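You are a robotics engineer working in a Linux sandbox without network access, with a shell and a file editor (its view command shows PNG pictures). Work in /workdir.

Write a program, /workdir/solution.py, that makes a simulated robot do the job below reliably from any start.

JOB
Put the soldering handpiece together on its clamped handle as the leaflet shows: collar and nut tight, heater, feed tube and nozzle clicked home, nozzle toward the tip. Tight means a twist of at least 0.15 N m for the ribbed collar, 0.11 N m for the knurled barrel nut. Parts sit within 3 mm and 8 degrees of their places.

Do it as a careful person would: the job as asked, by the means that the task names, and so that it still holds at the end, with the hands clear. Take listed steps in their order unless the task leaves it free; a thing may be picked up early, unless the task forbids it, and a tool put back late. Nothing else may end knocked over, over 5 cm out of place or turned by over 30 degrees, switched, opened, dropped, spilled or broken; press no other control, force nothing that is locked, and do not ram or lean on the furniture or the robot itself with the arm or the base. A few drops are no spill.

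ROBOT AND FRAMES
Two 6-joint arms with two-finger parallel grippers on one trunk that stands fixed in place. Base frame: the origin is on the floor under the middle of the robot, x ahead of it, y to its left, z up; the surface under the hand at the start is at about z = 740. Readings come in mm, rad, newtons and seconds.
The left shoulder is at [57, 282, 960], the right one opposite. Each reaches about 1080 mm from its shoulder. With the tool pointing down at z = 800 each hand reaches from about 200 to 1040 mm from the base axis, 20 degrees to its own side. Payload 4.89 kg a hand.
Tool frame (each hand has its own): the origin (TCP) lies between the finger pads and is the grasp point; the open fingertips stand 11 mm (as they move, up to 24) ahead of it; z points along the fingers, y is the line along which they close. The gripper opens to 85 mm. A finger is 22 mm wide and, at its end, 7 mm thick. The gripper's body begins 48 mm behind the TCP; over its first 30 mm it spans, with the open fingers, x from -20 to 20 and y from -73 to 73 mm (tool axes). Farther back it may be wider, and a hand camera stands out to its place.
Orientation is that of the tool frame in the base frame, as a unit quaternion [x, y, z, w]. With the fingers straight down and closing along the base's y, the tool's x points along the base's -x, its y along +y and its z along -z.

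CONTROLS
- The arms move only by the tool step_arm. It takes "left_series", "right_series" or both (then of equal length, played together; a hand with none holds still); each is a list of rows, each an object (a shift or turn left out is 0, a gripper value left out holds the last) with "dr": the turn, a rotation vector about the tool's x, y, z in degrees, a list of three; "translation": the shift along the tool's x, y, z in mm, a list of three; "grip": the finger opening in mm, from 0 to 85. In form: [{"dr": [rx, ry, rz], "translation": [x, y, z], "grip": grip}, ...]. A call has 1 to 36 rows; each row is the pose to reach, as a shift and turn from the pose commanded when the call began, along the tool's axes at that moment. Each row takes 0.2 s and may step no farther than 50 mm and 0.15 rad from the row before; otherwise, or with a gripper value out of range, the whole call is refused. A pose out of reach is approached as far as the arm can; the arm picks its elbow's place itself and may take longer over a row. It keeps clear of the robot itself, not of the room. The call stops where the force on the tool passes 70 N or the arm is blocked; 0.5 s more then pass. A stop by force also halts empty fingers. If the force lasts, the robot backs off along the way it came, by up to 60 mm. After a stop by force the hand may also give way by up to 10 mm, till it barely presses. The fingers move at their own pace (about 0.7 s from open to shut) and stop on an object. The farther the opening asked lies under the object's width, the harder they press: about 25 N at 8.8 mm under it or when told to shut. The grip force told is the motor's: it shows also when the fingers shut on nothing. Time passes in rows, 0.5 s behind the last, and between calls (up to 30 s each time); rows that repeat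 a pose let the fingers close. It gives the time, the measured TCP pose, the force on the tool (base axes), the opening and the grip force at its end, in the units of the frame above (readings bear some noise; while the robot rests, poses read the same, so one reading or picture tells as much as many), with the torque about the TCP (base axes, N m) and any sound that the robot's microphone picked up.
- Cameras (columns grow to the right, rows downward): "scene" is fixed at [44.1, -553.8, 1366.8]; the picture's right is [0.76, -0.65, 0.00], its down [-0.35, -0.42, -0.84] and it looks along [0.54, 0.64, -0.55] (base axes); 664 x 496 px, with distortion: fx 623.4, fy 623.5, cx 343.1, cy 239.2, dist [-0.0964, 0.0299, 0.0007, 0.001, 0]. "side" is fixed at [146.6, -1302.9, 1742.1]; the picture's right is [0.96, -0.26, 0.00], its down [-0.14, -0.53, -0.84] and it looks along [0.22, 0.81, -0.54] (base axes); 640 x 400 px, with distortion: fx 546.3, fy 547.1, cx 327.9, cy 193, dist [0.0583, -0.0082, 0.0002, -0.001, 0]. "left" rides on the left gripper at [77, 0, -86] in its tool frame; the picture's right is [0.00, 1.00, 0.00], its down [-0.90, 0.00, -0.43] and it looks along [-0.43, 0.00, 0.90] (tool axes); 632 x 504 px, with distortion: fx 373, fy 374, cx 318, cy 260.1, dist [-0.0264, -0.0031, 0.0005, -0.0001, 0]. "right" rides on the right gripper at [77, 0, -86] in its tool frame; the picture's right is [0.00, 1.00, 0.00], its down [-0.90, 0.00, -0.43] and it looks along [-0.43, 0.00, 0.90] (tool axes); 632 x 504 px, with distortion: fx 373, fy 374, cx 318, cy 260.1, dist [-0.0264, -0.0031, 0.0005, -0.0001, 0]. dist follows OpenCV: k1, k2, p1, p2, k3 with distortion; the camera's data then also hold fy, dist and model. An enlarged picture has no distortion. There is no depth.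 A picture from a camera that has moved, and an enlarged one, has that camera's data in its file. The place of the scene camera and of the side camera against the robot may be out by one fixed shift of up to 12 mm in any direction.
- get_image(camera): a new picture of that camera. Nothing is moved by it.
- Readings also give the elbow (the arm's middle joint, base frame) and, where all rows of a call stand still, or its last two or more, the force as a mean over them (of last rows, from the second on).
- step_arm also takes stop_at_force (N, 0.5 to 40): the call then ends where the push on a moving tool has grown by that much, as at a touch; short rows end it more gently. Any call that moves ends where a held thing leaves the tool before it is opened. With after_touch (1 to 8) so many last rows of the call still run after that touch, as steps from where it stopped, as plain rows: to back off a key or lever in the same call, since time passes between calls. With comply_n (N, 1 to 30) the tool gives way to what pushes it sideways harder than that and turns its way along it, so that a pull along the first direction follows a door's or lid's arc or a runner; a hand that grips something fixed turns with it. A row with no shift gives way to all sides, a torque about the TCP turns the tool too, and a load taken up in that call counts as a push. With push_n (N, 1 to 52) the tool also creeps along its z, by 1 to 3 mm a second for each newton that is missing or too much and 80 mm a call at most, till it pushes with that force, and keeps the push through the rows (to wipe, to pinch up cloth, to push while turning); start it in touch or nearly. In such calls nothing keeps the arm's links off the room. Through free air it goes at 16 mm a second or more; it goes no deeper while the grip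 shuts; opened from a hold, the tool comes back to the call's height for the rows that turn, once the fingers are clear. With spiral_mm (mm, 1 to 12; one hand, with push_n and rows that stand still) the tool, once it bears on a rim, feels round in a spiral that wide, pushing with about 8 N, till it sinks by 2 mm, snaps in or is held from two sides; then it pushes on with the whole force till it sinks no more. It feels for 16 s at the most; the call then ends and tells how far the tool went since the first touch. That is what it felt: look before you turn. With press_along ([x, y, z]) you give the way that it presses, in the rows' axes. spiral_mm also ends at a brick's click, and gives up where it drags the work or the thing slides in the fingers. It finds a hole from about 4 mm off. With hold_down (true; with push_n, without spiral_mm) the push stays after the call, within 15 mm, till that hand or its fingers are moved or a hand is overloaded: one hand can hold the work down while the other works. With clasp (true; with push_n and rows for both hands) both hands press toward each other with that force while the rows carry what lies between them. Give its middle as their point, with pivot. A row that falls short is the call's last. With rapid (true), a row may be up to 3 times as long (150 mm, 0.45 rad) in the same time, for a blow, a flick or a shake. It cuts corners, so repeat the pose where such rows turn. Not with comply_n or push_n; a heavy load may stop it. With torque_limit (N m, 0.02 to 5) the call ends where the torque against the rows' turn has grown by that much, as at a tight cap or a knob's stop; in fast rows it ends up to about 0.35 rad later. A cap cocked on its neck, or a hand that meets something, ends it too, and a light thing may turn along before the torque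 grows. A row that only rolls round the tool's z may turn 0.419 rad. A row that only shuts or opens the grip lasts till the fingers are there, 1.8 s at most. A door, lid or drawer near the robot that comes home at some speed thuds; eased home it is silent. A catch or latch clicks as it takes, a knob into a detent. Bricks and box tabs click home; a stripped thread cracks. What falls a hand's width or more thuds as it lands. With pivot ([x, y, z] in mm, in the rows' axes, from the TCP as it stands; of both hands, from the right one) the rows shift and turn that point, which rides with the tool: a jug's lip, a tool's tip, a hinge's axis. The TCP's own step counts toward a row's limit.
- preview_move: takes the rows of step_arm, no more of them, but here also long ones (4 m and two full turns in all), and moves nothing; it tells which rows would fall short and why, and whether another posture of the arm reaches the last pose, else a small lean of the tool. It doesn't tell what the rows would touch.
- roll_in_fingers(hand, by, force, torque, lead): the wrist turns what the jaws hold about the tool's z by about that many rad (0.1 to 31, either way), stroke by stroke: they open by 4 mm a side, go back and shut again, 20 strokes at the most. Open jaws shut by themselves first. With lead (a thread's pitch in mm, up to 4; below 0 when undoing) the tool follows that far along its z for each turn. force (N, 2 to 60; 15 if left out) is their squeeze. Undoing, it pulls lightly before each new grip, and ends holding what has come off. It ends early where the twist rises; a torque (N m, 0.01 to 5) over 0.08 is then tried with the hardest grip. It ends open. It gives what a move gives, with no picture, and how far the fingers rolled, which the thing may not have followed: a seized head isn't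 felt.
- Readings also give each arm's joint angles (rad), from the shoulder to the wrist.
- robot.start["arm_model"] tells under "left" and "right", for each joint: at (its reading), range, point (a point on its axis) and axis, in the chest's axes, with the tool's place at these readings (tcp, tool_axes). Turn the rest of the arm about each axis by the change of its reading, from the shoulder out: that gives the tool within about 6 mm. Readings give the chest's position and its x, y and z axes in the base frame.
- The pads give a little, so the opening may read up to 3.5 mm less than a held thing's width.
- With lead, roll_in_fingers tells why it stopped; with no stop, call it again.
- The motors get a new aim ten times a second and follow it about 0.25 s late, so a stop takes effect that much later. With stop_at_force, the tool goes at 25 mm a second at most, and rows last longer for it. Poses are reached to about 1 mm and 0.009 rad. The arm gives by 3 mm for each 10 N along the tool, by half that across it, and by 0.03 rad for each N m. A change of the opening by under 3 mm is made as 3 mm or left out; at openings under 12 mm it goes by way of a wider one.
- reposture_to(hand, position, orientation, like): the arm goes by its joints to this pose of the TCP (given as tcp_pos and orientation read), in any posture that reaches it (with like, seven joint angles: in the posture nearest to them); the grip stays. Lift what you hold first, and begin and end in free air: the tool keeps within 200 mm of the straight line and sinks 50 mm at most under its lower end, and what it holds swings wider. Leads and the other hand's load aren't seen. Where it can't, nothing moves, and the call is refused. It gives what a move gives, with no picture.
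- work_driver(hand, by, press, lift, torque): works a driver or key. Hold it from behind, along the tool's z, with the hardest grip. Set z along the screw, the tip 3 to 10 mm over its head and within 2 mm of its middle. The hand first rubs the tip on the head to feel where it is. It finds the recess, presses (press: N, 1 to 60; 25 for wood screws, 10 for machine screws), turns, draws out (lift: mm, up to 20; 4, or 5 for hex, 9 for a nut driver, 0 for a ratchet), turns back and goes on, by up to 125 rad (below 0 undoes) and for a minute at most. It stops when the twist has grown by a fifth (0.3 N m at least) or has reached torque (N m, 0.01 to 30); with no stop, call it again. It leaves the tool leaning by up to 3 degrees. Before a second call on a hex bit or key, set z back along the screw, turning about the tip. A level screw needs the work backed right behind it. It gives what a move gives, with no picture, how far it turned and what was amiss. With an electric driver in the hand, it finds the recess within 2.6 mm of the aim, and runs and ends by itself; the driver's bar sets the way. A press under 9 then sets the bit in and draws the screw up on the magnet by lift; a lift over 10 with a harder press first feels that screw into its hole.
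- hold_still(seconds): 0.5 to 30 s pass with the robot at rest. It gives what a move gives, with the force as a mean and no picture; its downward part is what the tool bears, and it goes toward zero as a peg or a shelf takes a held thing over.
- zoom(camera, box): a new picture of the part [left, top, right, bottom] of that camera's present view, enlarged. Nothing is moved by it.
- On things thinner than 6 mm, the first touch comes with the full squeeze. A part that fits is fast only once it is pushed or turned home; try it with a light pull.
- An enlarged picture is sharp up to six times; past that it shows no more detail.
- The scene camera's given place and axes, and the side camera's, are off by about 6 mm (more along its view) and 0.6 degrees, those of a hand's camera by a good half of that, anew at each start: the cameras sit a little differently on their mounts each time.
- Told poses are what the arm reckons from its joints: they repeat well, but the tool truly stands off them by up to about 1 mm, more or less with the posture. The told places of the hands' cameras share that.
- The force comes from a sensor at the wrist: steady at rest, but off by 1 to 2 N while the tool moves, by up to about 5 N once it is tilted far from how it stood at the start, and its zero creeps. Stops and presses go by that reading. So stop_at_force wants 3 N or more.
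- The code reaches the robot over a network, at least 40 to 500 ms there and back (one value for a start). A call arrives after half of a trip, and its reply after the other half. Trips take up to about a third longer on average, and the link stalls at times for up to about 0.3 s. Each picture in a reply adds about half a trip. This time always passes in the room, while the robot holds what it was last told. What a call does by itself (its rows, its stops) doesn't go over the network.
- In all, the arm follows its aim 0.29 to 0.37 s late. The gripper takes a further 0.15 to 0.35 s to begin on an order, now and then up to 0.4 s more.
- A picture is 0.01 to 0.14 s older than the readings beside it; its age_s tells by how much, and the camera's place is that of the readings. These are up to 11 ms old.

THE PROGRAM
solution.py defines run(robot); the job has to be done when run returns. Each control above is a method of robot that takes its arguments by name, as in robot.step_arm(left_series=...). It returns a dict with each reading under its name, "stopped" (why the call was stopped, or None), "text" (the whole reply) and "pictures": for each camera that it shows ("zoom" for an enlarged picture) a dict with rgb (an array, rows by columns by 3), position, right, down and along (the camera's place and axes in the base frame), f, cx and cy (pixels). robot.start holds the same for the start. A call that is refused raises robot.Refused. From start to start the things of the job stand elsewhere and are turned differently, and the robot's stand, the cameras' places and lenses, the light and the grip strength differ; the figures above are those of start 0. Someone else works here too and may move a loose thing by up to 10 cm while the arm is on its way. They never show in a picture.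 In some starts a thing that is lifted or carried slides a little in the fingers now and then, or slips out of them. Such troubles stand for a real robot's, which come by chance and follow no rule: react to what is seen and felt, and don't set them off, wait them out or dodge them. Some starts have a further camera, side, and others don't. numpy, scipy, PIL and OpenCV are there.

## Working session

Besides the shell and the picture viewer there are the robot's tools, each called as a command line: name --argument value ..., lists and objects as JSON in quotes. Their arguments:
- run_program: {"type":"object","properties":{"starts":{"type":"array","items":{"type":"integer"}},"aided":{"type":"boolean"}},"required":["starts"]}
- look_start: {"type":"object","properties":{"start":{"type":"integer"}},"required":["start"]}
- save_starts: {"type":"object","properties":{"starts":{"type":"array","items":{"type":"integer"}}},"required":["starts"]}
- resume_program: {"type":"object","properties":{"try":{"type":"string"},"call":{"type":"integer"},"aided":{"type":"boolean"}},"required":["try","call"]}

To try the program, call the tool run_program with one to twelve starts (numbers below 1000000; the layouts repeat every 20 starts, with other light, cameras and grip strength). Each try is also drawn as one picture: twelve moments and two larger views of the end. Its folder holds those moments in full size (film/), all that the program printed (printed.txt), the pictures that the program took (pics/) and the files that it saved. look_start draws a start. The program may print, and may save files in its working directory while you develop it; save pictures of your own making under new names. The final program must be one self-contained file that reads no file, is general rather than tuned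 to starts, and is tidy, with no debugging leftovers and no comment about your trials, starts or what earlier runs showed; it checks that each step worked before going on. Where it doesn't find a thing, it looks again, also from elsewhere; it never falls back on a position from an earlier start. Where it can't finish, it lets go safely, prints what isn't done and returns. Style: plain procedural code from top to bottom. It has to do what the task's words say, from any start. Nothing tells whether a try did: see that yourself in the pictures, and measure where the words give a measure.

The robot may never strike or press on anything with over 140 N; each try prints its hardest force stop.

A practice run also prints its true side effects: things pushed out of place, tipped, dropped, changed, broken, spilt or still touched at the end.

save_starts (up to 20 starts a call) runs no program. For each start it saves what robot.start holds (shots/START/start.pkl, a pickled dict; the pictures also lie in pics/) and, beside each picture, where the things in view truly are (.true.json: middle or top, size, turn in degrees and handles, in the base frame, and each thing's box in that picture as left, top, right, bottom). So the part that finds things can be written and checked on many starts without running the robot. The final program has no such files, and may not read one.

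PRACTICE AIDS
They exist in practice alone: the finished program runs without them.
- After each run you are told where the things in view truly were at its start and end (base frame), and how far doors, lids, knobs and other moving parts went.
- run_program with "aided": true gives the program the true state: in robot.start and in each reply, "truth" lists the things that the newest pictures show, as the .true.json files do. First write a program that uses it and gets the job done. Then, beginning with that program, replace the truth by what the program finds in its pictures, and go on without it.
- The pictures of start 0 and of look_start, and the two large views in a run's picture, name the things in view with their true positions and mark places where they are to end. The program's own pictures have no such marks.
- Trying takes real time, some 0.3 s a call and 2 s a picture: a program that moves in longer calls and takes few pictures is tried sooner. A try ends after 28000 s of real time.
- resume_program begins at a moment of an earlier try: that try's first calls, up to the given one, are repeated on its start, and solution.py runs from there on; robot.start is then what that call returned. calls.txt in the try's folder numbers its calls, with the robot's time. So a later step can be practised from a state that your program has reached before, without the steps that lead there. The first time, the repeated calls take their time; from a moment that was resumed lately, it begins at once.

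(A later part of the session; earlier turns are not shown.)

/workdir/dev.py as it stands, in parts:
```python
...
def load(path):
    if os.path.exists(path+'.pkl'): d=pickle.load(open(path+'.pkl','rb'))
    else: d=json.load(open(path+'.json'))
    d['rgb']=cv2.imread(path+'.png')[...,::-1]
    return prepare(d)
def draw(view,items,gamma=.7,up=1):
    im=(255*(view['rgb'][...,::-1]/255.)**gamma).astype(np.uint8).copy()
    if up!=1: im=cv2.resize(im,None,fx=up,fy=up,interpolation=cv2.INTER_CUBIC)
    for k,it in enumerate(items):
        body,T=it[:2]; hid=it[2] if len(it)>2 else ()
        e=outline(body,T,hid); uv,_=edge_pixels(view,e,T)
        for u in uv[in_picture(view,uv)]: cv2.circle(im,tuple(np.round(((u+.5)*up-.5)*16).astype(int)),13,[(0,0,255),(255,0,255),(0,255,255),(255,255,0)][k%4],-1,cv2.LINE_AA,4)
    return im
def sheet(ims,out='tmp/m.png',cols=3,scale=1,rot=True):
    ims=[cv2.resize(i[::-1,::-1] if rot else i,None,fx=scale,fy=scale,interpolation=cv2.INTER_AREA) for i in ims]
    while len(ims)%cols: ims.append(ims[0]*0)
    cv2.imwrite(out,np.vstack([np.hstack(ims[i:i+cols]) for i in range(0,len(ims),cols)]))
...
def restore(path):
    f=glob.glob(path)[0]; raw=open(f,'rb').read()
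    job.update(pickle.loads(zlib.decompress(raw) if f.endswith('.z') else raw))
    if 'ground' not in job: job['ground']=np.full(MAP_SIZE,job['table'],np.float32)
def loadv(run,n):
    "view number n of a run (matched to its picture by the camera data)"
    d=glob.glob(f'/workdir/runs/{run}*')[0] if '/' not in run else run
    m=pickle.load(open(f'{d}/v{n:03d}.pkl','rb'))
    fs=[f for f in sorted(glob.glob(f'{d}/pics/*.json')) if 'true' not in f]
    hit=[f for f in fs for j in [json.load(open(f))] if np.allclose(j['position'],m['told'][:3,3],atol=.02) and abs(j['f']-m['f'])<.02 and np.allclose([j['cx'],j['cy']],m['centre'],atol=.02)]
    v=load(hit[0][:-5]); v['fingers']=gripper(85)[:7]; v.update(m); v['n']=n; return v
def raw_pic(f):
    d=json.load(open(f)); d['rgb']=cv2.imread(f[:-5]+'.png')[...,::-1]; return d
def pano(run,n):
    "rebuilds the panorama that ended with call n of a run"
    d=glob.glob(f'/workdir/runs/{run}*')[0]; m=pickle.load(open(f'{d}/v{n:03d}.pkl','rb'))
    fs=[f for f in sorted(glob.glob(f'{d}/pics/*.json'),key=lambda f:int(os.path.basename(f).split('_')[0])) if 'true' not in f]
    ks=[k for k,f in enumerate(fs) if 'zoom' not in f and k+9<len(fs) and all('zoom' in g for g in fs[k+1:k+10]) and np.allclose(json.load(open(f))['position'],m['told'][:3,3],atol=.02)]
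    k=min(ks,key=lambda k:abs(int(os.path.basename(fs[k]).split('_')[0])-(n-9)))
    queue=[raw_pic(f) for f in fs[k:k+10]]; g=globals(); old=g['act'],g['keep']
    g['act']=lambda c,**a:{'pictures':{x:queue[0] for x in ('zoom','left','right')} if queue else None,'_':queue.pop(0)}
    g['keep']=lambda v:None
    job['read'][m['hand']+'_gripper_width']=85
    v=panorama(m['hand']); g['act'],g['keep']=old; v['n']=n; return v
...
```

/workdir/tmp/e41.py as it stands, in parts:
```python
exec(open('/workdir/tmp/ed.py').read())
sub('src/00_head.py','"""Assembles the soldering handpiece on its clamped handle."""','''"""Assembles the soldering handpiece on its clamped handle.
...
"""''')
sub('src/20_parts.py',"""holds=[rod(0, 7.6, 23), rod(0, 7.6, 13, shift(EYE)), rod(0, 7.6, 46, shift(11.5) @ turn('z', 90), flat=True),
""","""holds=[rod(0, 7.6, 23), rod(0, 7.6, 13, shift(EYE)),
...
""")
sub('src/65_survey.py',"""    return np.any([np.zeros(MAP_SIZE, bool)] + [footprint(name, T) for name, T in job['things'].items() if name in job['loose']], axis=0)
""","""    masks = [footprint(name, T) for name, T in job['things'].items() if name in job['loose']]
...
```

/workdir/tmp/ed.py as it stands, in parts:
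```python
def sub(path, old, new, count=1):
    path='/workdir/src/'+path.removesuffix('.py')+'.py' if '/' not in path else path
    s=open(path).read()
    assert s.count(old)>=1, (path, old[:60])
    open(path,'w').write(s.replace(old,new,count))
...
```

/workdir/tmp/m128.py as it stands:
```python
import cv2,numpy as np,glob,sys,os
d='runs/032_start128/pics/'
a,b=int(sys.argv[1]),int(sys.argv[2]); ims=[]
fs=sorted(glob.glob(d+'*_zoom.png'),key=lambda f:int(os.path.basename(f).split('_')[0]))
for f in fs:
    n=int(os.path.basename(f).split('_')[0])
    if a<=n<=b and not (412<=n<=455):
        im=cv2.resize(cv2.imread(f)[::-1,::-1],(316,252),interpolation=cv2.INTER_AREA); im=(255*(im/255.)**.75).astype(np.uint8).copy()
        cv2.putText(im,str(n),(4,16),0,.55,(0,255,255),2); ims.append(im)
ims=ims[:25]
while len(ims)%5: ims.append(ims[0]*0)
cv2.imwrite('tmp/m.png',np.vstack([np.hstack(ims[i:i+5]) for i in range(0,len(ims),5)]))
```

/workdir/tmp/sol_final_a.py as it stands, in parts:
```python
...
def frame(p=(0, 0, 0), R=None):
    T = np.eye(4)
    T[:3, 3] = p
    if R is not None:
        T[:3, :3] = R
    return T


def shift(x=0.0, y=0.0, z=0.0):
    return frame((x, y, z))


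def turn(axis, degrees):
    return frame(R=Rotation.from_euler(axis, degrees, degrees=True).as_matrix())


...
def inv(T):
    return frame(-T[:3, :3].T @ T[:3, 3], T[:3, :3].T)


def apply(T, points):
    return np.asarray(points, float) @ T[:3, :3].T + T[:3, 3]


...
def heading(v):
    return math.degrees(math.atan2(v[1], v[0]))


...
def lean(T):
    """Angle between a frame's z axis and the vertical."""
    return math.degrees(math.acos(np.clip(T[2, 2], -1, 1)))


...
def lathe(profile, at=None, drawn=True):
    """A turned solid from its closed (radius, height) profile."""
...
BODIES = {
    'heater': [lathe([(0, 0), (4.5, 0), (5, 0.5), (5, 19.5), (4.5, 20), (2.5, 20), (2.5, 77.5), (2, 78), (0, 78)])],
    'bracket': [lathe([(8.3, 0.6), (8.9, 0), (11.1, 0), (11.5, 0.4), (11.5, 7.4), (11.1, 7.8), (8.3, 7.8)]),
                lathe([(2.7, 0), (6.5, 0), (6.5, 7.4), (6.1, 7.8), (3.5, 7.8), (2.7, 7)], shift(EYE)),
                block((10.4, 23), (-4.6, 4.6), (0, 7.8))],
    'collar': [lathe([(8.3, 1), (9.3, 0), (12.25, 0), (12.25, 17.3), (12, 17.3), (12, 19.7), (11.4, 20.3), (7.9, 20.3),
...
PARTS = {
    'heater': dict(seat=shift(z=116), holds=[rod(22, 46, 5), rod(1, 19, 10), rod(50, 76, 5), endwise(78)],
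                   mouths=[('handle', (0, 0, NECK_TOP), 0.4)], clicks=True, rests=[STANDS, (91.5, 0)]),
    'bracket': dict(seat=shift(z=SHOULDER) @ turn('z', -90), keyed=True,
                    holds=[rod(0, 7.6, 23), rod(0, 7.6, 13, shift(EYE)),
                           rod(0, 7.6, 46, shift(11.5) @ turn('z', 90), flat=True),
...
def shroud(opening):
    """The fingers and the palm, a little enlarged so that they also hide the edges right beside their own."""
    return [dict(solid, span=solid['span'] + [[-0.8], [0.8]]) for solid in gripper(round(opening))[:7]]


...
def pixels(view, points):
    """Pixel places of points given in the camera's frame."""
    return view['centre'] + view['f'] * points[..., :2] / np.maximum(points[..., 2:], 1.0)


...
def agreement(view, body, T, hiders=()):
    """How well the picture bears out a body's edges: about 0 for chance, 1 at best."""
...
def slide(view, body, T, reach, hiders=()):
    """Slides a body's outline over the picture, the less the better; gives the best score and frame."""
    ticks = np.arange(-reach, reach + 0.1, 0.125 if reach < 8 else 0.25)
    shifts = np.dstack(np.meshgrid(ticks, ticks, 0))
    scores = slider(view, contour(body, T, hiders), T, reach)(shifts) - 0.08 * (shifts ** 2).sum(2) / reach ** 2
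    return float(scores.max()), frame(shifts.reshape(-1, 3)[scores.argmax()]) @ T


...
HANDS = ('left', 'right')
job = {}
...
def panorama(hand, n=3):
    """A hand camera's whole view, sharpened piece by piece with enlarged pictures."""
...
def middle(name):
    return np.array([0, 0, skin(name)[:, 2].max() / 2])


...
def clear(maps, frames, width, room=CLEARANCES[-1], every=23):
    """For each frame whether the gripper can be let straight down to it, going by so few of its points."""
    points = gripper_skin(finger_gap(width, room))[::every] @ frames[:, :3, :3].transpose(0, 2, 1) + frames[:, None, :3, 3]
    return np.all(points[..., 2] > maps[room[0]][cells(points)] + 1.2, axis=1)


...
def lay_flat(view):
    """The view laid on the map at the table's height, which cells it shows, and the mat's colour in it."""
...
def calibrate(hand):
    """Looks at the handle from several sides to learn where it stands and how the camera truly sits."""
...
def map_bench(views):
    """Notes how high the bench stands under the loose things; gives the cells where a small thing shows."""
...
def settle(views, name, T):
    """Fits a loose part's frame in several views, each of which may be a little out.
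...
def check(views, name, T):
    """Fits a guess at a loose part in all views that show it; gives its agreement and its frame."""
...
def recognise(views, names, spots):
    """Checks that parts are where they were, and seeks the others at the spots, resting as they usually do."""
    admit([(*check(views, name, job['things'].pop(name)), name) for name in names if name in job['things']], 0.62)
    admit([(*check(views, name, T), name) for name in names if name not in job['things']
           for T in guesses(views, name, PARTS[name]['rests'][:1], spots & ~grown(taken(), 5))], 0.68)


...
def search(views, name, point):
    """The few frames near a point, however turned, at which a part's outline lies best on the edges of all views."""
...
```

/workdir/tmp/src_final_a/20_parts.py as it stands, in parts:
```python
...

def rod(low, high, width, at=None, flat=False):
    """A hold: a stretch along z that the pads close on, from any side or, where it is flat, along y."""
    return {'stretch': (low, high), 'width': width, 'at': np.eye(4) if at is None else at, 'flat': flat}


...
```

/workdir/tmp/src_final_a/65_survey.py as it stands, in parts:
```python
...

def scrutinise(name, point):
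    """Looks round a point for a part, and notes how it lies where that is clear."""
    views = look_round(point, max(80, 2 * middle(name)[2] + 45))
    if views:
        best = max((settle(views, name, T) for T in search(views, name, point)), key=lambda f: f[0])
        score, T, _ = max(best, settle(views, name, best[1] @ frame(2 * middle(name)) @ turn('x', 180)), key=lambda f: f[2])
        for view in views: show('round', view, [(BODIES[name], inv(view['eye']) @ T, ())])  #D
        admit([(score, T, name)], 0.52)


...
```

View /workdir/tmp/m.png

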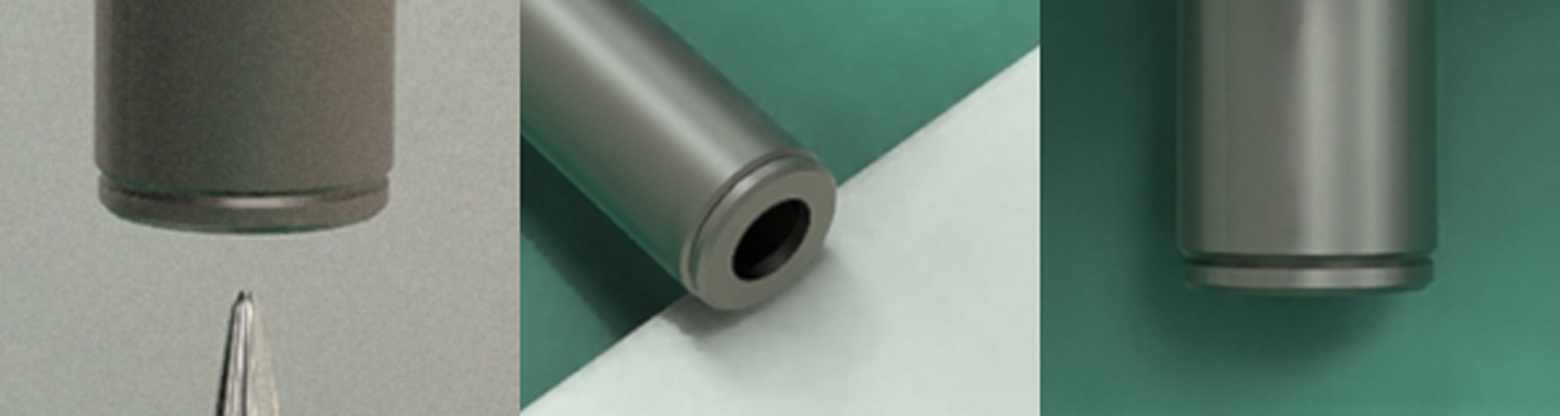

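```bash
cd /workdir && cat > tmp/r2.py <<'EOF'
exec(open('/workdir/dev.py').read())
import sys,time,builtins
name='barrel'; OLD=BODIES[name]
NEW=[lathe([(4.8, 0), (7.6, 0), (7.6, 1.25), (6.35, 1.25), (6.35, 47.6), (5.9, 47.9), (6.25, 48.2), (6.25, 49), (5.76, 49.5), (3.5, 49.5), (3.5, 46.5), (4.8, 46.5)])]
FLIP=frame(2*middle(name))@turn('x',180)
def views128(ns):
    out=[]
    for n in ns:
        v=load(f'runs/032_start128/pics/{n}_zoom'); v.update(eye=v['told'],tool=shift(z=5000),fingers=shroud(85)); out.append(v)
    return out
cases=[]
restore('runs/028_start108/s*_surveyed*'); J108=dict(job)
cases.append(('128',J108,views128((460,462,464)),(638,215,750)))
cases.append(('108',J108,[loadv('028_start108',n) for n in (81,83,85)],(638,215,750)))
for run,p,nss in (('023_start91',(654.67,-37.68,747),[(721,723,725),(554,556,558)]),('023_start98',(770.27,97.71,746),[(674,676,678),(569,571,573)])):
    restore(f'runs/{run}/s*_surveyed*'); J=dict(job); J['things']={'handle':job['things']['handle']}
    for ns in nss:
        vs=[loadv(run,n) for n in ns]
        if np.linalg.norm(pixels(vs[0],apply(inv(vs[0]['eye']),p))-(316,252))<120: cases.append((run,J,vs,p))
P=print; print=lambda *a,**k:None
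store=[]
for tag,J,views,p in cases:
    job.update(J); job['things']={'handle':J['things']['handle']}
    BODIES[name]=OLD
    Ts=search(views,name,np.array(p,float))
    for label,body in (('old',OLD),('new',NEW)):
        BODIES[name]=body
        fits=[settle(views,name,T) for T in Ts]
        best=max(fits,key=lambda f:f[0]); fl=settle(views,name,best[1]@FLIP)
        P(tag,label,[(round(f[0],2),round(heading(f[1][:3,2])),round(lean(f[1])),round(f[2])) for f in fits],'best',round(best[0],2),round(heading(best[1][:3,2])),round(best[2]),'flip',round(fl[0],2),round(heading(fl[1][:3,2])),round(fl[2]),flush=True)
    store.append((tag,views,best[1],fl[1]))
pickle.dump(store,open('tmp/barrels.pkl','wb'))
EOF
time ./py tmp/r2.py; ls runs/032_start128/pics | grep png | sort -n | awk -F_ '$1<=260' | tr '\n' ' ' | sed 's/_zoom.png//g'
```

```text
128 old [(np.float64(0.68), -93, 97, 113), (np.float64(0.7), 87, 84, 114), (np.float64(0.69), 87, 84, 63), (np.float64(0.64), -89, 94, 57), (np.float64(0.54), -87, 96, -123), (np.float64(0.67), -92, 96, 62)] best 0.7 87 114 flip 0.65 -91 103
128 new [(np.float64(0.63), -91, 96, 163), (np.float64(0.6), 87, 85, 45), (np.float64(0.62), 88, 85, 37), (np.float64(0.57), -88, 95, -33), (np.float64(0.56), -87, 96, -89), (np.float64(0.66), -92, 96, 92)] best 0.66 -92 92 flip 0.7 90 180
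108 old [(np.float64(0.79), 88, 81, 440), (np.float64(0.65), -91, 99, 48), (np.float64(0.61), -90, 100, 30), (np.float64(0.79), 88, 81, 439), (np.float64(0.59), -90, 98, 37), (np.float64(0.61), -90, 98, 18)] best 0.79 88 440 flip 0.66 -91 174
108 new [(np.float64(0.76), 88, 81, 540), (np.float64(0.65), -91, 99, 137), (np.float64(0.65), -91, 99, 129), (np.float64(0.76), 88, 81, 541), (np.float64(0.64), -91, 98, 97), (np.float64(0.54), -90, 98, 27)] best 0.76 88 541 flip 0.65 -91 190
023_start91 old [(np.float64(0.8), 70, 92, 500), (np.float64(0.64), -110, 87, 232), (np.float64(0.82), 70, 91, 542), (np.float64(0.49), -107, 87, -36), (np.float64(0.81), 69, 92, 564), (np.float64(0.61), -109, 86, 167)] best 0.82 70 542 flip 0.66 -110 327
023_start91 new [(np.float64(0.78), 70, 92, 598), (np.float64(0.63), -110, 87, 260), (np.float64(0.8), 70, 91, 586), (np.float64(0.56), -108, 86, 126), (np.float64(0.81), 69, 92, 702), (np.float64(0.6), -109, 86, 225)] best 0.81 69 702 flip 0.64 -110 337
023_start98 old [(np.float64(0.85), -21, 92, 569), (np.float64(0.61), 156, 91, 37), (np.float64(0.83), -21, 92, 559), (np.float64(0.83), -21, 92, 558), (np.float64(0.59), 156, 89, 3), (np.float64(0.83), -21, 92, 552)] best 0.85 -21 569 flip 0.73 158 202
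023_start98 new [(np.float64(0.82), -21, 92, 693), (np.float64(0.6), 156, 91, 110), (np.float64(0.81), -22, 91, 527), (np.float64(0.82), -21, 92, 694), (np.float64(0.59), 156, 90, 98), (np.float64(0.82), -21, 92, 676)] best 0.82 -21 693 flip 0.63 157 70
000_left.png 000_right.png 000_scene.png 000_side.png 006_left.png 007_right.png 014 017 018 020 023 025 031 033 034 037 039 042 047_left.png 049 050 051 052 053 054 055 056 057 058_right.png 060 061 062 063 064 065 066 067 068 072_left.png 073 074 076 077 078 079 080 081 082 083_right.png 084 085 086 088 089 090 091 092 093 099 101 104 108 110 113 117 119 121 126 128 130 134 137 139 143 145 147 152_left.png 153 154 155 156 157 158 159 160 161 162_right.png 163 164 166 167 168 169 170 171 172 177 179 182 185 188 190 194 196 198 203_left.png 204 205 206 207 208 209 210 211 212 213_right.png 214 215 216 217 218 219 220 221 222 226 237 238 240 241 251 255 
real	0m40.916s
user	0m37.569s
sys	0m2.701s
```

```bash
cd /workdir && cat > tmp/r3.py <<'EOF'
exec(open('/workdir/dev.py').read())
name='barrel'
restore('runs/028_start108/s*_surveyed*'); job['things']={}
P=print; print=lambda *a,**k:None
for tag,views,A,B in pickle.load(open('tmp/barrels.pkl','rb')):
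    for T in (A,B):
        out=[]
        for _ in range(4):
            s,T,h=settle(views,name,T); out.append((round(float(s),2),round(lean(T),1),round(h)))
        P(tag,round(heading(T[:3,2])),out,apply(T,middle(name)),flush=True)
    if tag=='128':
        ims=[]
        for T in (A,B):
            ims+=[draw(v,[(BODIES[name],inv(v['eye'])@T)]) for v in views]
        sheet(ims,cols=3,scale=.7)
EOF
time ./py tmp/r3.py; cp tmp/m.png tmp/m2.png; sed -i 's/ and not (412<=n<=455)/ and not (152<=n<=172)/; s/ims=ims\[:25\]/ims=ims[1::3][:25]/' tmp/m128.py; python3 tmp/m128.py 99 198
```

```text
128 -82 [(0.64, 95.1, 15), (0.44, 96.0, -187), (0.5, 95.3, -116), (0.35, 96.5, -278)] [639.15 214.41 748.63]
128 99 [(0.44, 84.1, -174), (0.36, 84.1, -266), (0.44, 83.6, -219), (0.35, 83.3, -295)] [639.02 214.43 750.04]
108 88 [(0.78, 81.4, 440), (0.79, 81.4, 440), (0.79, 81.4, 444), (0.79, 81.4, 439)] [637.82 214.56 750.79]
108 -91 [(0.67, 98.9, 199), (0.68, 98.8, 203), (0.67, 98.8, 190), (0.68, 98.9, 194)] [638.31 214.92 749.62]
023_start91 70 [(0.81, 91.6, 569), (0.82, 91.4, 560), (0.82, 91.4, 555), (0.82, 91.4, 560)] [654.99 -37.59 746.6 ]
023_start91 -109 [(0.66, 87.8, 244), (0.65, 87.6, 238), (0.64, 87.1, 218), (0.63, 86.8, 166)] [654.56 -37.72 748.54]
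023_start98 -21 [(0.84, 91.9, 568), (0.84, 91.9, 565), (0.85, 91.9, 570), (0.84, 91.9, 569)] [770.37  97.76 746.73]
023_start98 157 [(0.71, 88.9, 245), (0.57, 89.7, -5), (0.66, 90.7, 75), (0.65, 90.3, 165)] [769.67  97.83 747.06]
real	0m11.875s
user	0m11.561s
sys	0m0.511s
```

View /workdir/tmp/m2.png

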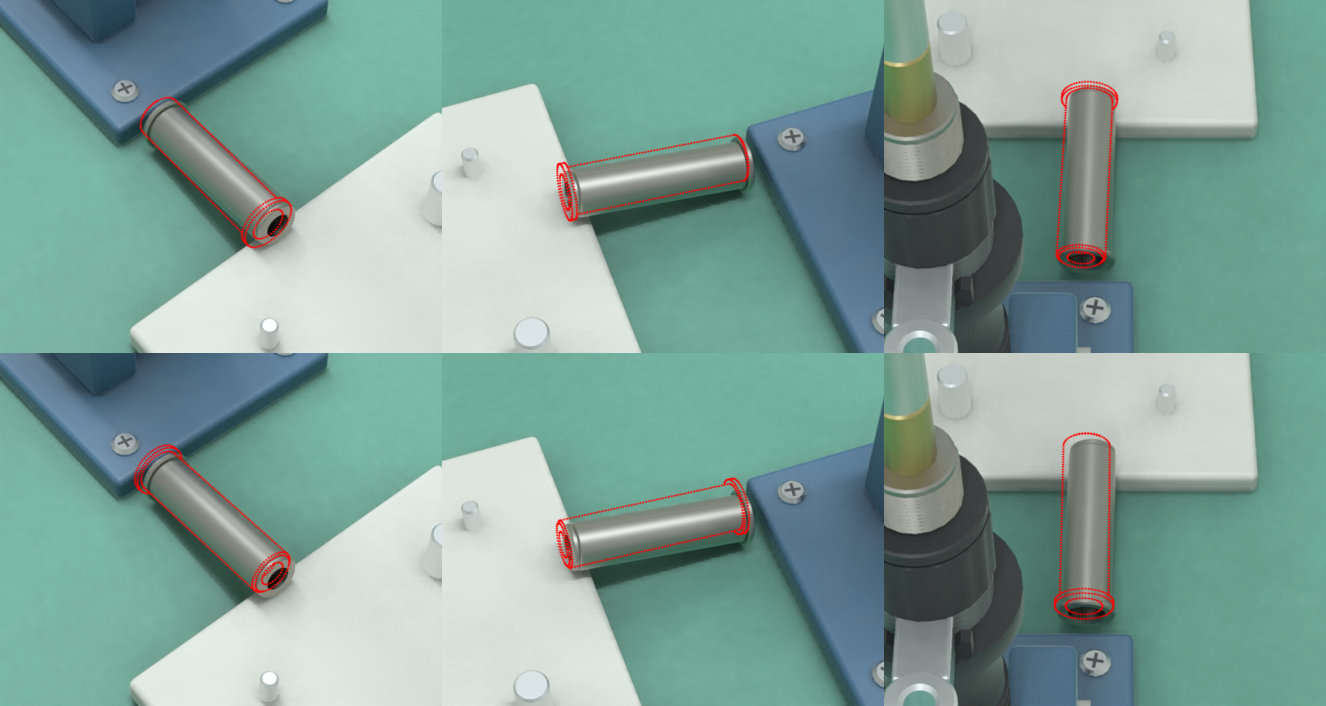

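View /workdir/tmp/m.png

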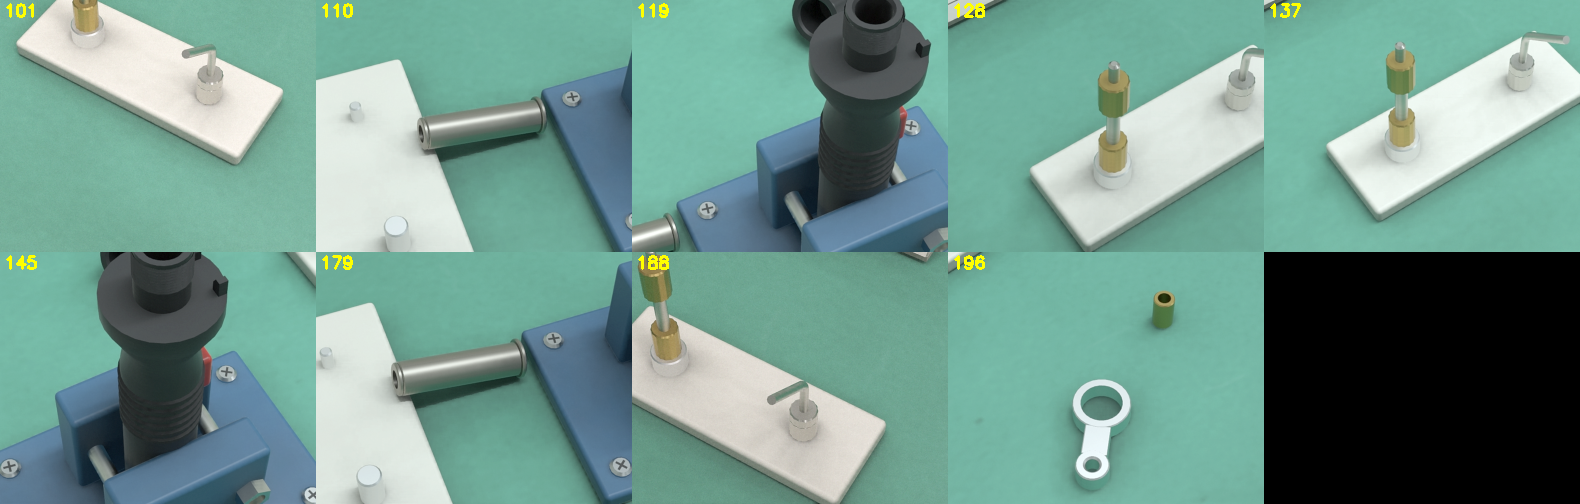

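```bash
cd /workdir && cat > tmp/r4.py <<'EOF'
exec(open('/workdir/dev.py').read())
name='barrel'
restore('runs/028_start108/s*_surveyed*'); H=job['things']['handle']; others=dict(job['things']); others.pop('barrel'); job['things']={'handle':H}
D='runs/032_start128/pics/'
def get(n,hand):
    v=load(D+'%03d_zoom'%n); v['n']=n; v.update(eye=v['told']@job['trim'][hand],tool=v['told']@inv(job['mount'][hand]),fingers=shroud(85)); return v
travel=move=show_sights=lambda *a,**k:None
for hand,ns in (('left',[14,17,18,20,23,25]),('right',[31,33,34,37,39,42])):
    job['trim'][hand]=np.eye(4); q=list(ns)
    look=lambda h,*a:get(q.pop(0),h)
    job['things']['handle']=calibrate(hand)
job['table']=job['things']['handle'][2,3]
FLIP=frame(2*middle(name))@turn('x',180)
store=[]
for ns in ((108,110,113),(177,179,182),(460,462,464)):
    for hand in HANDS:
        views=[get(n,hand) for n in ns]; print('==',ns,hand)
        best=max((settle(views,name,T) for T in search(views,name,np.array((638,215,750.)))),key=lambda f:f[0]); fl=settle(views,name,best[1]@FLIP)
        print('best',best[0],heading(best[1][:3,2]),best[2],'flip',fl[0],fl[2]); store.append((ns,hand,views,best[1],fl[1]))
pickle.dump((dict(job),store),open('tmp/barrels128.pkl','wb'))
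EOF
time ./py tmp/r4.py | cut -c1-170
```

```text
cal 0.79 [-2.32 -2.93  0.13  0.07 -0.05 -0.05]
cal 0.78 [-1.02 -1.86  0.64  0.13  0.06  0.03]
cal 0.89 [-1.29 -1.71  0.4   0.05  0.03 -0.13]
cal 0.82 [-2.   -0.43  1.61 -0.18  0.28 -0.01]
cal 0.82 [-1.   -1.86  0.63  0.1   0.24  0.04]
cal 0.75 [-0.88 -1.82  0.45  0.    0.22 -0.02]
calibrated left [ 1.91  1.71 -0.49  0.04  0.13 -0.11  0.49  1.29 -0.16 -0.04] [609.94 130.67 739.42] 0.2354752912694257 0.4387953060232971 [1.33 0.16]
cal 0.73 [-3.28  2.48 -2.83  0.02 -0.07  0.01]
cal 0.78 [-4.29  0.77 -3.42  0.05 -0.06 -0.05]
cal 0.7 [-4.3   0.97 -5.1   0.27  0.19  0.32]
cal 0.76 [-2.54  0.11 -4.13 -0.01  0.07  0.11]
cal 0.75 [-4.12  0.84 -3.42  0.05  0.    0.01]
cal 0.76 [-4.06  1.77 -3.27  0.16  0.16  0.07]
calibrated right [ 2.58 -0.26  3.04  0.19  0.08 -0.07  0.67 -1.21  1.13  0.37] [610.61 129.46 740.55] 0.605470165376456 0.5000390266003762 [0.98 0.19]
== (108, 110, 113) left
       barrel [637.67 215.33 751.32] tilt 83 0.85 [ 0.06  0.25 -1.63  1.   -2.51  0.05]
       barrel [638.33 215.   749.61] tilt 96 0.69 [ 0.5   0.56 -1.83  0.09  0.41 -0.77]
       barrel [638.   214.73 750.01] tilt 97 0.71 [0.06 0.88 0.55 0.75 0.16 0.16]
       barrel [637.67 215.13 750.9 ] tilt 84 0.80 [ 0.29  0.49 -1.21  1.31 -0.76 -0.22]
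       barrel [638.   215.33 749.6 ] tilt 96 0.60 [-0.02  0.04 -1.1  -0.85  0.1  -0.79]
       barrel [638.   215.53 751.31] tilt 83 0.82 [-0.12 -0.12 -1.53  0.89 -1.17  0.3 ]
       barrel [637.72 215.58 751.75] tilt 99 0.71 [ 0.34  0.07 -0.66 -0.03  0.54  0.01]
best 0.8451443742270501 88.38384462899943 558.3829775336958 flip 0.7123999188634023 224.47970873523263
== (108, 110, 113) right
       barrel [639.33 213.33 747.53] tilt 92 0.57 [-0.58  0.39 -2.82  1.04  0.01 -1.47]
       barrel [639.   217.87 747.54] tilt 91 0.49 [-0.72 -0.66 -2.55  0.62  0.01 -1.  ]
       barrel [638.8  215.93 747.93] tilt 92 0.56 [-0.37 -0.7  -2.23  0.82  0.01 -1.54]
       barrel [636.87 217.53 748.38] tilt 89 0.53 [ 0.83 -0.19 -1.59 -1.45  0.18 -2.33]
       barrel [639.47 217.53 747.95] tilt 93 0.55 [-0.09  0.24 -2.7   1.12  0.06 -1.43]
       barrel [639.13 213.33 747.55] tilt 91 0.56 [-0.37  0.79 -1.96  0.43  0.01 -1.13]
       barrel [638.75 213.73 747.97] tilt 87 0.58 [-0.46  1.91 -2.91  0.88  0.01 -3.76]
best 0.5669870660675991 -91.4697541558264 -19.48432298444706 flip 0.5797491653182018 21.35386614700616
== (177, 179, 182) left
       barrel [638.33 215.6  750.49] tilt 85 0.63 [ 0.08 -0.07 -1.56 -0.26  0.32 -2.04]
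       barrel [638.   215.33 749.6 ] tilt 96 0.63 [-0.26 -0.32 -0.2  -0.7   0.14 -1.74]
       barrel [638.33 215.33 750.01] tilt 97 0.67 [-0.55 -0.19 -0.84 -0.73  0.14 -1.13]
       barrel [638.07 215.13 750.9 ] tilt 84 0.64 [ 0.06  0.23 -1.4  -0.54  0.24 -1.68]
       barrel [638.2  215.07 750.34] tilt 98 0.72 [ 0.26  0.87 -1.8   0.02  0.05 -1.73]
       barrel [638.4  215.   750.42] tilt 98 0.69 [-0.22  0.68 -0.75 -0.02  2.12 -1.27]
       barrel [638.46 215.94 750.34] tilt 82 0.84 [-0.34 -0.32 -1.54  0.3   0.47 -0.01]
best 0.7163143028137808 -91.61600898277787 225.70966719093144 flip 0.8380726389223012 526.041090389544
== (177, 179, 182) right
       barrel [637.4  217.27 747.53] tilt 91 0.49 [-0.01 -0.42 -1.53 -1.71  0.24 -2.18]
       barrel [638.93 216.07 747.53] tilt 92 0.51 [-1.06 -0.56 -2.48  1.13  0.01 -2.1 ]
       barrel [638.87 215.93 747.55] tilt 91 0.54 [-0.63 -0.69 -1.68  0.74  0.01 -1.37]
       barrel [638.87 217.53 747.54] tilt 91 0.50 [-0.28 -0.85 -2.22  0.2   0.01 -1.25]
       barrel [637.13 217.2  747.98] tilt 93 0.49 [ 0.19 -0.43 -1.89 -0.69  0.06 -2.26]
       barrel [637.47 216.6  747.95] tilt 92 0.56 [-0.38 -1.45 -1.99  0.22 -0.02 -0.39]
       barrel [637.09 215.15 748.05] tilt 87 0.43 [ 0.28  0.26 -3.09 -0.29  0.09 -2.73]
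best 0.5633096178585204 -96.3913964283079 -4.285545557241221 flip 0.43369711194994215 -182.70162238866942
== (460, 462, 464) left
       barrel [638.33 214.33 749.61] tilt 96 0.63 [-0.64  0.22 -0.99 -1.12  0.2  -2.16]
       barrel [637.73 215.   750.49] tilt 85 0.58 [ 0.45  0.15 -2.47 -1.09  0.32 -2.83]
       barrel [638.4  214.73 750.01] tilt 97 0.68 [-0.62  0.03 -0.71 -0.92  0.21 -1.09]
       barrel [638.   215.27 750.9 ] tilt 84 0.57 [ 0.41 -0.38 -3.04 -1.09  0.23 -3.31]
       barrel [638.07 214.27 749.61] tilt 97 0.68 [-0.48  0.64 -0.96 -0.09  0.1  -3.06]
       barrel [638.53 214.73 749.55] tilt 96 0.68 [-0.65  0.13 -0.29  0.2   0.03 -1.06]
       barrel [637.78 214.77 749.63] tilt 83 0.50 [ 0.47  0.29 -1.56 -0.64  0.21 -3.14]
best 0.678167650662767 -93.12782141270931 93.0393962202674 flip 0.4957806560546696 -102.74356304869173
== (460, 462, 464) right
       barrel [639.27 216.   747.53] tilt 91 0.47 [-0.91  0.7  -0.76  0.41  0.03 -2.47]
       barrel [636.73 216.93 748.37] tilt 89 0.48 [ 0.54 -0.52 -2.23 -3.41  0.45 -3.9 ]
       barrel [636.47 217.2  747.93] tilt 91 0.48 [ 0.94  0.08 -1.19 -2.03  0.23 -3.44]
       barrel [635.13 216.27 749.61] tilt 96 0.41 [ 1.82 -0.78 -4.73  0.27  0.25 -5.38]
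       barrel [637.53 216.93 747.56] tilt 92 0.55 [ 0.69  0.21 -1.55  1.26 -0.18  0.14]
       barrel [636.47 216.53 747.95] tilt 90 0.48 [ 0.95  0.23 -1.64 -2.51  0.3  -3.67]
       barrel [638.23 217.14 748.03] tilt 90 0.56 [-0.94 -0.65  0.27  0.06 -0.02  0.14]
best 0.5507814182144308 82.18834547122736 -72.26749666495785 flip 0.5588325003298319 -109.36421609023068
real	0m51.966s
user	0m50.069s
sys	0m2.099s
```

```bash
cd /workdir && cat > tmp/r5.py <<'EOF'
exec(open('/workdir/dev.py').read())
name='barrel'
J,store=pickle.load(open('tmp/barrels128.pkl','rb')); job.update(J)
TRUE=store[0][3]; ns,hand,views,A,B=store[4]
s,T,h=settle(views,name,TRUE); print(s,h,lean(T),heading(T[:3,2]),[round(agreement(v,BODIES[name],inv(v['eye'])@TRUE),2) for v in views],[round(slide(v,BODIES[name],inv(v['eye'])@TRUE,4)[0],2) for v in views], [slide(v,BODIES[name],inv(v['eye'])@TRUE,4)[1][:3,3]-(inv(v['eye'])@TRUE)[:3,3] for v in views])
sheet([draw(v,[(BODIES[name],inv(v['eye'])@U)]) for U in (TRUE,A) for v in views],cols=3,scale=.7)
# replay of the survey
D='runs/032_start128/pics/'
fs=sorted([f for f in glob.glob(D+'*.json') if 'true' not in f],key=lambda f:int(os.path.basename(f).split('_')[0]))
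def pan(n,hand):
    k=fs.index(D+'%03d_%s.json'%(n,hand)); queue=[raw_pic(f) for f in fs[k:k+10]]
    global act,keep
    act=lambda c,**a:{'pictures':{x:queue[0] for x in ('zoom','left','right')},'_':queue.pop(0)}; keep=lambda v:None
    job['read'][hand+'_gripper_width']=85
    v=panorama(hand); v.update(zip(('flat','seen','mat'),lay_flat(v))); return v
views=[pan(47,'left'),pan(58,'right'),pan(72,'left'),pan(83,'right')]
job['loose']=list(PARTS); spots=map_bench(views); recognise(views,PARTS,spots)
print([n for n in PARTS if n not in job['things']])
print('barrel check',check(views,name,TRUE)[0])
EOF
time ./py tmp/r5.py | grep -v '^       \(heater\|bracket\|collar\|spacer\|tip\|nut\)' | cut -c1-250
```

```text
       barrel [637.72 215.58 751.75] tilt 81 0.59 [ 0.46 -0.63 -2.98  0.23  0.11 -1.97]
0.5927307063964743 27.524171831857615 81.19496885883312 86.39780893371524 [0.26, 0.17, 0.3] [0.79, 0.79, 0.78] [array([ 1.88, -1.12,  0.  ]), array([ 0.75, -0.75,  0.  ]), array([ 1.12, -1.88,  0.  ])]
       barrel [664.   -2.  773.3] tilt 0 0.44 [ 0.35 -0.09  0.05  0.    0.   -5.99]
       barrel [648.  138.  773.3] tilt 0 0.40 [-1.    0.98 -0.18 -0.    0.   -0.01]
       barrel [642.  214.  765.3] tilt 0 0.40 [-0.34  0.22  0.02 -0.    0.    0.  ]
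       barrel [660.  346.  773.3] tilt 0 0.43 [-0.31  0.26  0.42 -0.   -0.   -0.  ]
       tube [676.    -2.   780.35] tilt 0 0.75 [ 0.4   1.49 -0.69  0.    0.   -0.14]
       tube [678.   344.   780.35] tilt 0 0.26 [0.41 1.76 0.08 0.   0.   0.  ]
       tube [648.   132.   780.35] tilt 0 0.43 [-0.1   1.9   0.6   0.    0.   -0.07]
       tube [642.   218.   772.35] tilt 0 0.33 [ 0.41  0.98 -0.19  0.    0.    0.  ]
       nozzle [642.   226.   764.43] tilt 0 0.44 [-0.65  0.33 -0.62 -0.   -0.   -2.42]
       nozzle [642.   226.   764.43] tilt 0 0.55 [-1.47  0.1  -0.56  0.   -0.   -3.9 ]
       nozzle [642.   226.   764.43] tilt 0 0.43 [-1.24  1.24  0.2  -0.    0.    1.74]
       nozzle [676.    -2.   772.43] tilt 0 0.41 [ 0.69 -0.7   0.81  0.   -0.   -1.25]
       nozzle [674.   -56.   772.43] tilt 0 0.72 [ 1.79 -2.38 -0.95  0.    0.    0.05]
       nozzle [662.   342.   772.43] tilt 0 0.47 [-0.69 -0.12  0.12 -0.    0.    0.1 ]
       nozzle [662.   342.   772.43] tilt 0 0.43 [-0.75 -0.27 -0.05  0.   -0.   -0.64]
       nozzle [662.   342.   772.43] tilt 0 0.47 [-0.73 -0.24  0.05 -0.    0.   -0.67]
found spacer 0.92 [571.22 -98.53 748.05] tilt 0
found nut 0.91 [443.98 153.99 747.95] tilt 0
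found bracket 0.81 [554.61 -46.29 744.45] tilt 0
found heater 0.78 [660.96 340.29 787.55] tilt 0
found tube 0.75 [676.4   -0.51 780.35] tilt 0
found collar 0.73 [712.01  83.91 753.34] tilt 110
found nozzle 0.72 [675.79 -58.38 772.43] tilt 0
['tip', 'barrel']
       barrel [637.72 215.58 751.75] tilt 81 0.83 [ 1.72  0.09 -2.35  0.03 -0.01 -0.12]
barrel check 0.8274732743535779
real	0m59.951s
user	0m57.806s
sys	0m3.624s
```

View /workdir/tmp/m.png

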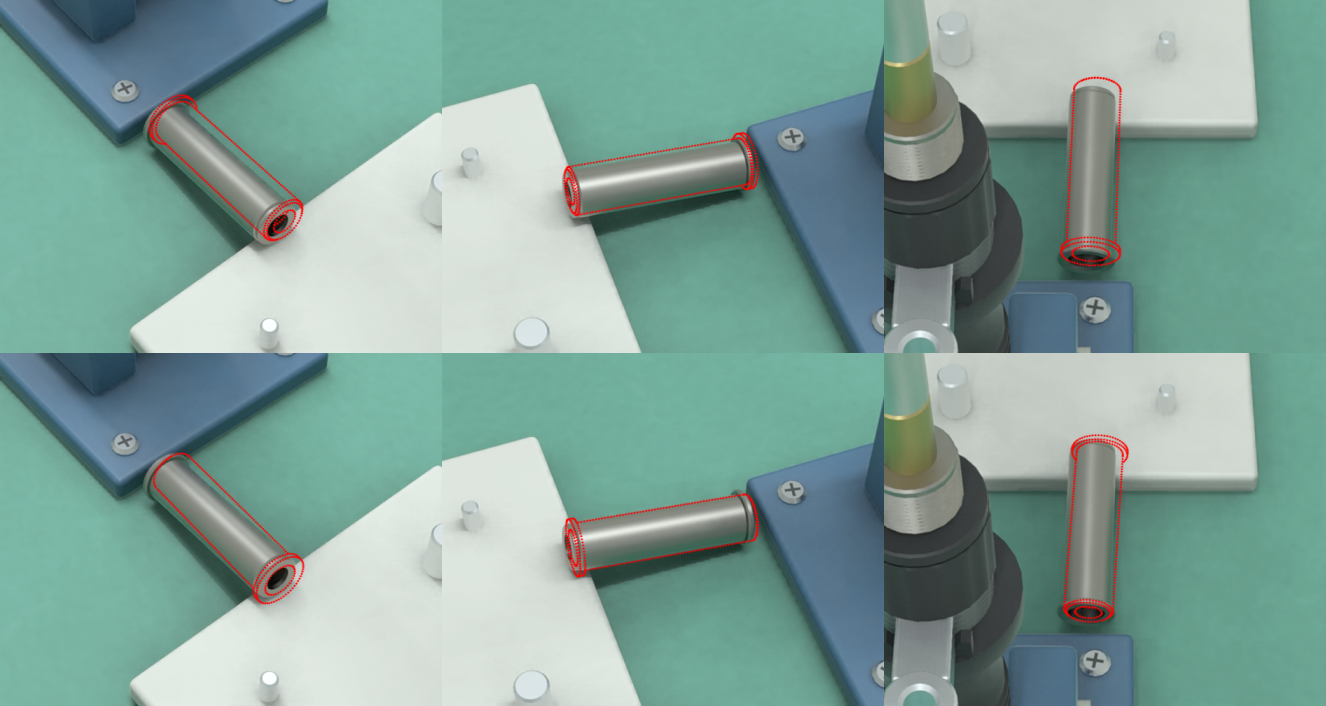

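```bash
cd /workdir && cat > tmp/e42.py <<'EOF'
exec(open('/workdir/tmp/ed.py').read())
sub('src/20_parts.py','''def rod(low''','''def rod(low''')
sub('src/65_survey.py','''def scrutinise(name, point):''','''def end_for_end(name):
    return frame(2 * middle(name)) @ turn('x', 180)


def best_fit(views, name, point):
    """A part's agreement and frame near a point; as its ends may look alike, it is fitted several times either way round."""
    best = max((settle(views, name, T) for T in search(views, name, point)), key=lambda f: f[0])
    centre, tips = frame(middle(name)), [np.eye(4)]
    if abs(best[1][2, 2]) < 0.98:
        tips += [centre @ turn(axis, degrees) @ inv(centre) for axis in 'xy' for degrees in (-3, 3)]
    fits = [settle(views, name, T @ tip) for T in (best[1], best[1] @ end_for_end(name)) for tip in tips]
    return max([best] + fits, key=lambda f: f[2])[:2]


def scrutinise(name, point):''')
sub('src/65_survey.py','''        best = max((settle(views, name, T) for T in search(views, name, point)), key=lambda f: f[0])
        score, T, _ = max(best, settle(views, name, best[1] @ frame(2 * middle(name)) @ turn('x', 180)), key=lambda f: f[2])
''','''        score, T = best_fit(views, name, point)
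''')
EOF
./py tmp/e42.py; cat > tmp/r6.py <<'EOF'
exec(open('/workdir/dev.py').read())
import sys,time
name='barrel'
J,store=pickle.load(open('tmp/barrels128.pkl','rb')); job.update(J); job['table']=float(sys.argv[1])
P=print; print=lambda *a,**k:None
S=settle; log=[]
def settle(*a):
    r=S(*a); log.append((round(heading(r[1][:3,2])),round(r[2]))); return r
for k,p in ((4,(638,215)),(4,(633,212)),(4,(642,220)),(2,(636,212)),(0,(640,210))):
    ns,hand,views,A,B=store[k]; log.clear(); t=time.time()
    s,T=best_fit(views,name,np.array((*p,750.))); P(ns,'%.2f'%s,round(heading(T[:3,2])),round(lean(T)),log,'%.0fs'%(time.time()-t),flush=True)
s,T=best_fit(store[0][2],'tip',np.array((638,215,750.))); P('tip at the barrel',s,log[-10:])
EOF
(./py tmp/r6.py 740.0 > tmp/o1.txt & ./py tmp/r6.py 739.4 > tmp/o2.txt; wait); cat tmp/o1.txt tmp/o2.txt
```

```text
(460, 462, 464) 0.83 88 81 [(85, -70), (-93, 97), (-93, 58), (85, -10), (-92, 126), (-93, 68), (-95, -63), (-92, 181), (-100, -209), (-96, -95), (-94, -26), (83, -129), (88, 543), (84, -49), (84, -144), (85, 24)] 13s
(460, 462, 464) 0.83 88 82 [(86, 24), (-93, 87), (-93, 87), (85, 53), (-94, 103), (-94, 135), (-96, -91), (-93, 112), (-97, -143), (-97, -117), (-94, -61), (84, -105), (88, 538), (84, -83), (84, -121), (84, -7)] 10s
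(460, 462, 464) 0.83 88 81 [(87, 143), (-93, 82), (-93, 61), (85, -62), (-93, 147), (-93, 107), (83, -135), (88, 547), (84, -40), (85, -85), (83, -129), (-95, -30), (-93, 70), (-100, -213), (-96, -33), (-94, -31)] 11s
(177, 179, 182) 0.84 89 81 [(88, 508), (-93, 101), (-92, 210), (86, 89), (-92, 128), (88, 405), (88, 538), (89, 555), (81, -207), (87, 161), (87, 106), (-92, 145), (-91, 244), (-98, -180), (-93, 119), (-94, -66)] 10s
(108, 110, 113) 0.85 88 81 [(88, 562), (-91, 133), (-91, 192), (88, 569), (-91, 98), (88, 547), (88, 566), (89, 405), (82, -126), (88, 241), (87, 152), (-92, 239), (-91, 127), (-95, -43), (-92, 118), (-92, 118)] 11s
tip at the barrel 0.5630378295693577 [(-91, 66), (-88, -137), (-91, -7), (-91, -1), (-92, -28), (89, 10), (94, -170), (85, -171), (93, -127), (85, -222)]
(460, 462, 464) 0.83 88 81 [(85, -70), (-93, 37), (-92, 164), (85, 3), (-93, 10), (85, -74), (-93, 57), (-91, 281), (-98, -187), (-93, 36), (-93, 11), (87, 149), (88, 384), (84, -37), (85, -75), (85, 41)] 13s
(460, 462, 464) 0.83 88 81 [(86, 29), (-92, 134), (-93, 73), (85, 19), (-92, 87), (-93, 105), (-97, -125), (-93, 109), (-100, -245), (-96, -40), (-94, -63), (84, -119), (88, 544), (84, -73), (85, -115), (83, -145)] 10s
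(460, 462, 464) 0.67 87 84 [(86, 56), (-93, 104), (-93, 91), (86, -61), (-94, 24), (-92, 83), (-96, -58), (-93, 67), (-97, -142), (-97, -80), (-96, -98), (86, 101), (87, 142), (83, -135), (82, -177), (85, 55)] 10s
(177, 179, 182) 0.84 88 81 [(88, 418), (-91, 80), (-92, 146), (88, 532), (-92, 155), (88, 366), (88, 479), (89, 379), (81, -184), (87, 103), (86, 108), (-92, 116), (-91, 259), (-96, -113), (-93, 104), (-92, 47)] 11s
(108, 110, 113) 0.84 89 81 [(88, 520), (-92, 218), (-92, 213), (88, 560), (-92, 247), (88, 295), (88, 468), (89, 568), (86, 18), (88, 240), (87, 129), (-92, 233), (-90, 87), (-96, -42), (-93, 102), (-92, 137)] 10s
tip at the barrel 0.5595529740986402 [(-91, 85), (-88, -125), (-91, -8), (-91, -12), (-91, 45), (88, -23), (95, -207), (85, -159), (92, -107), (85, -192)]
```

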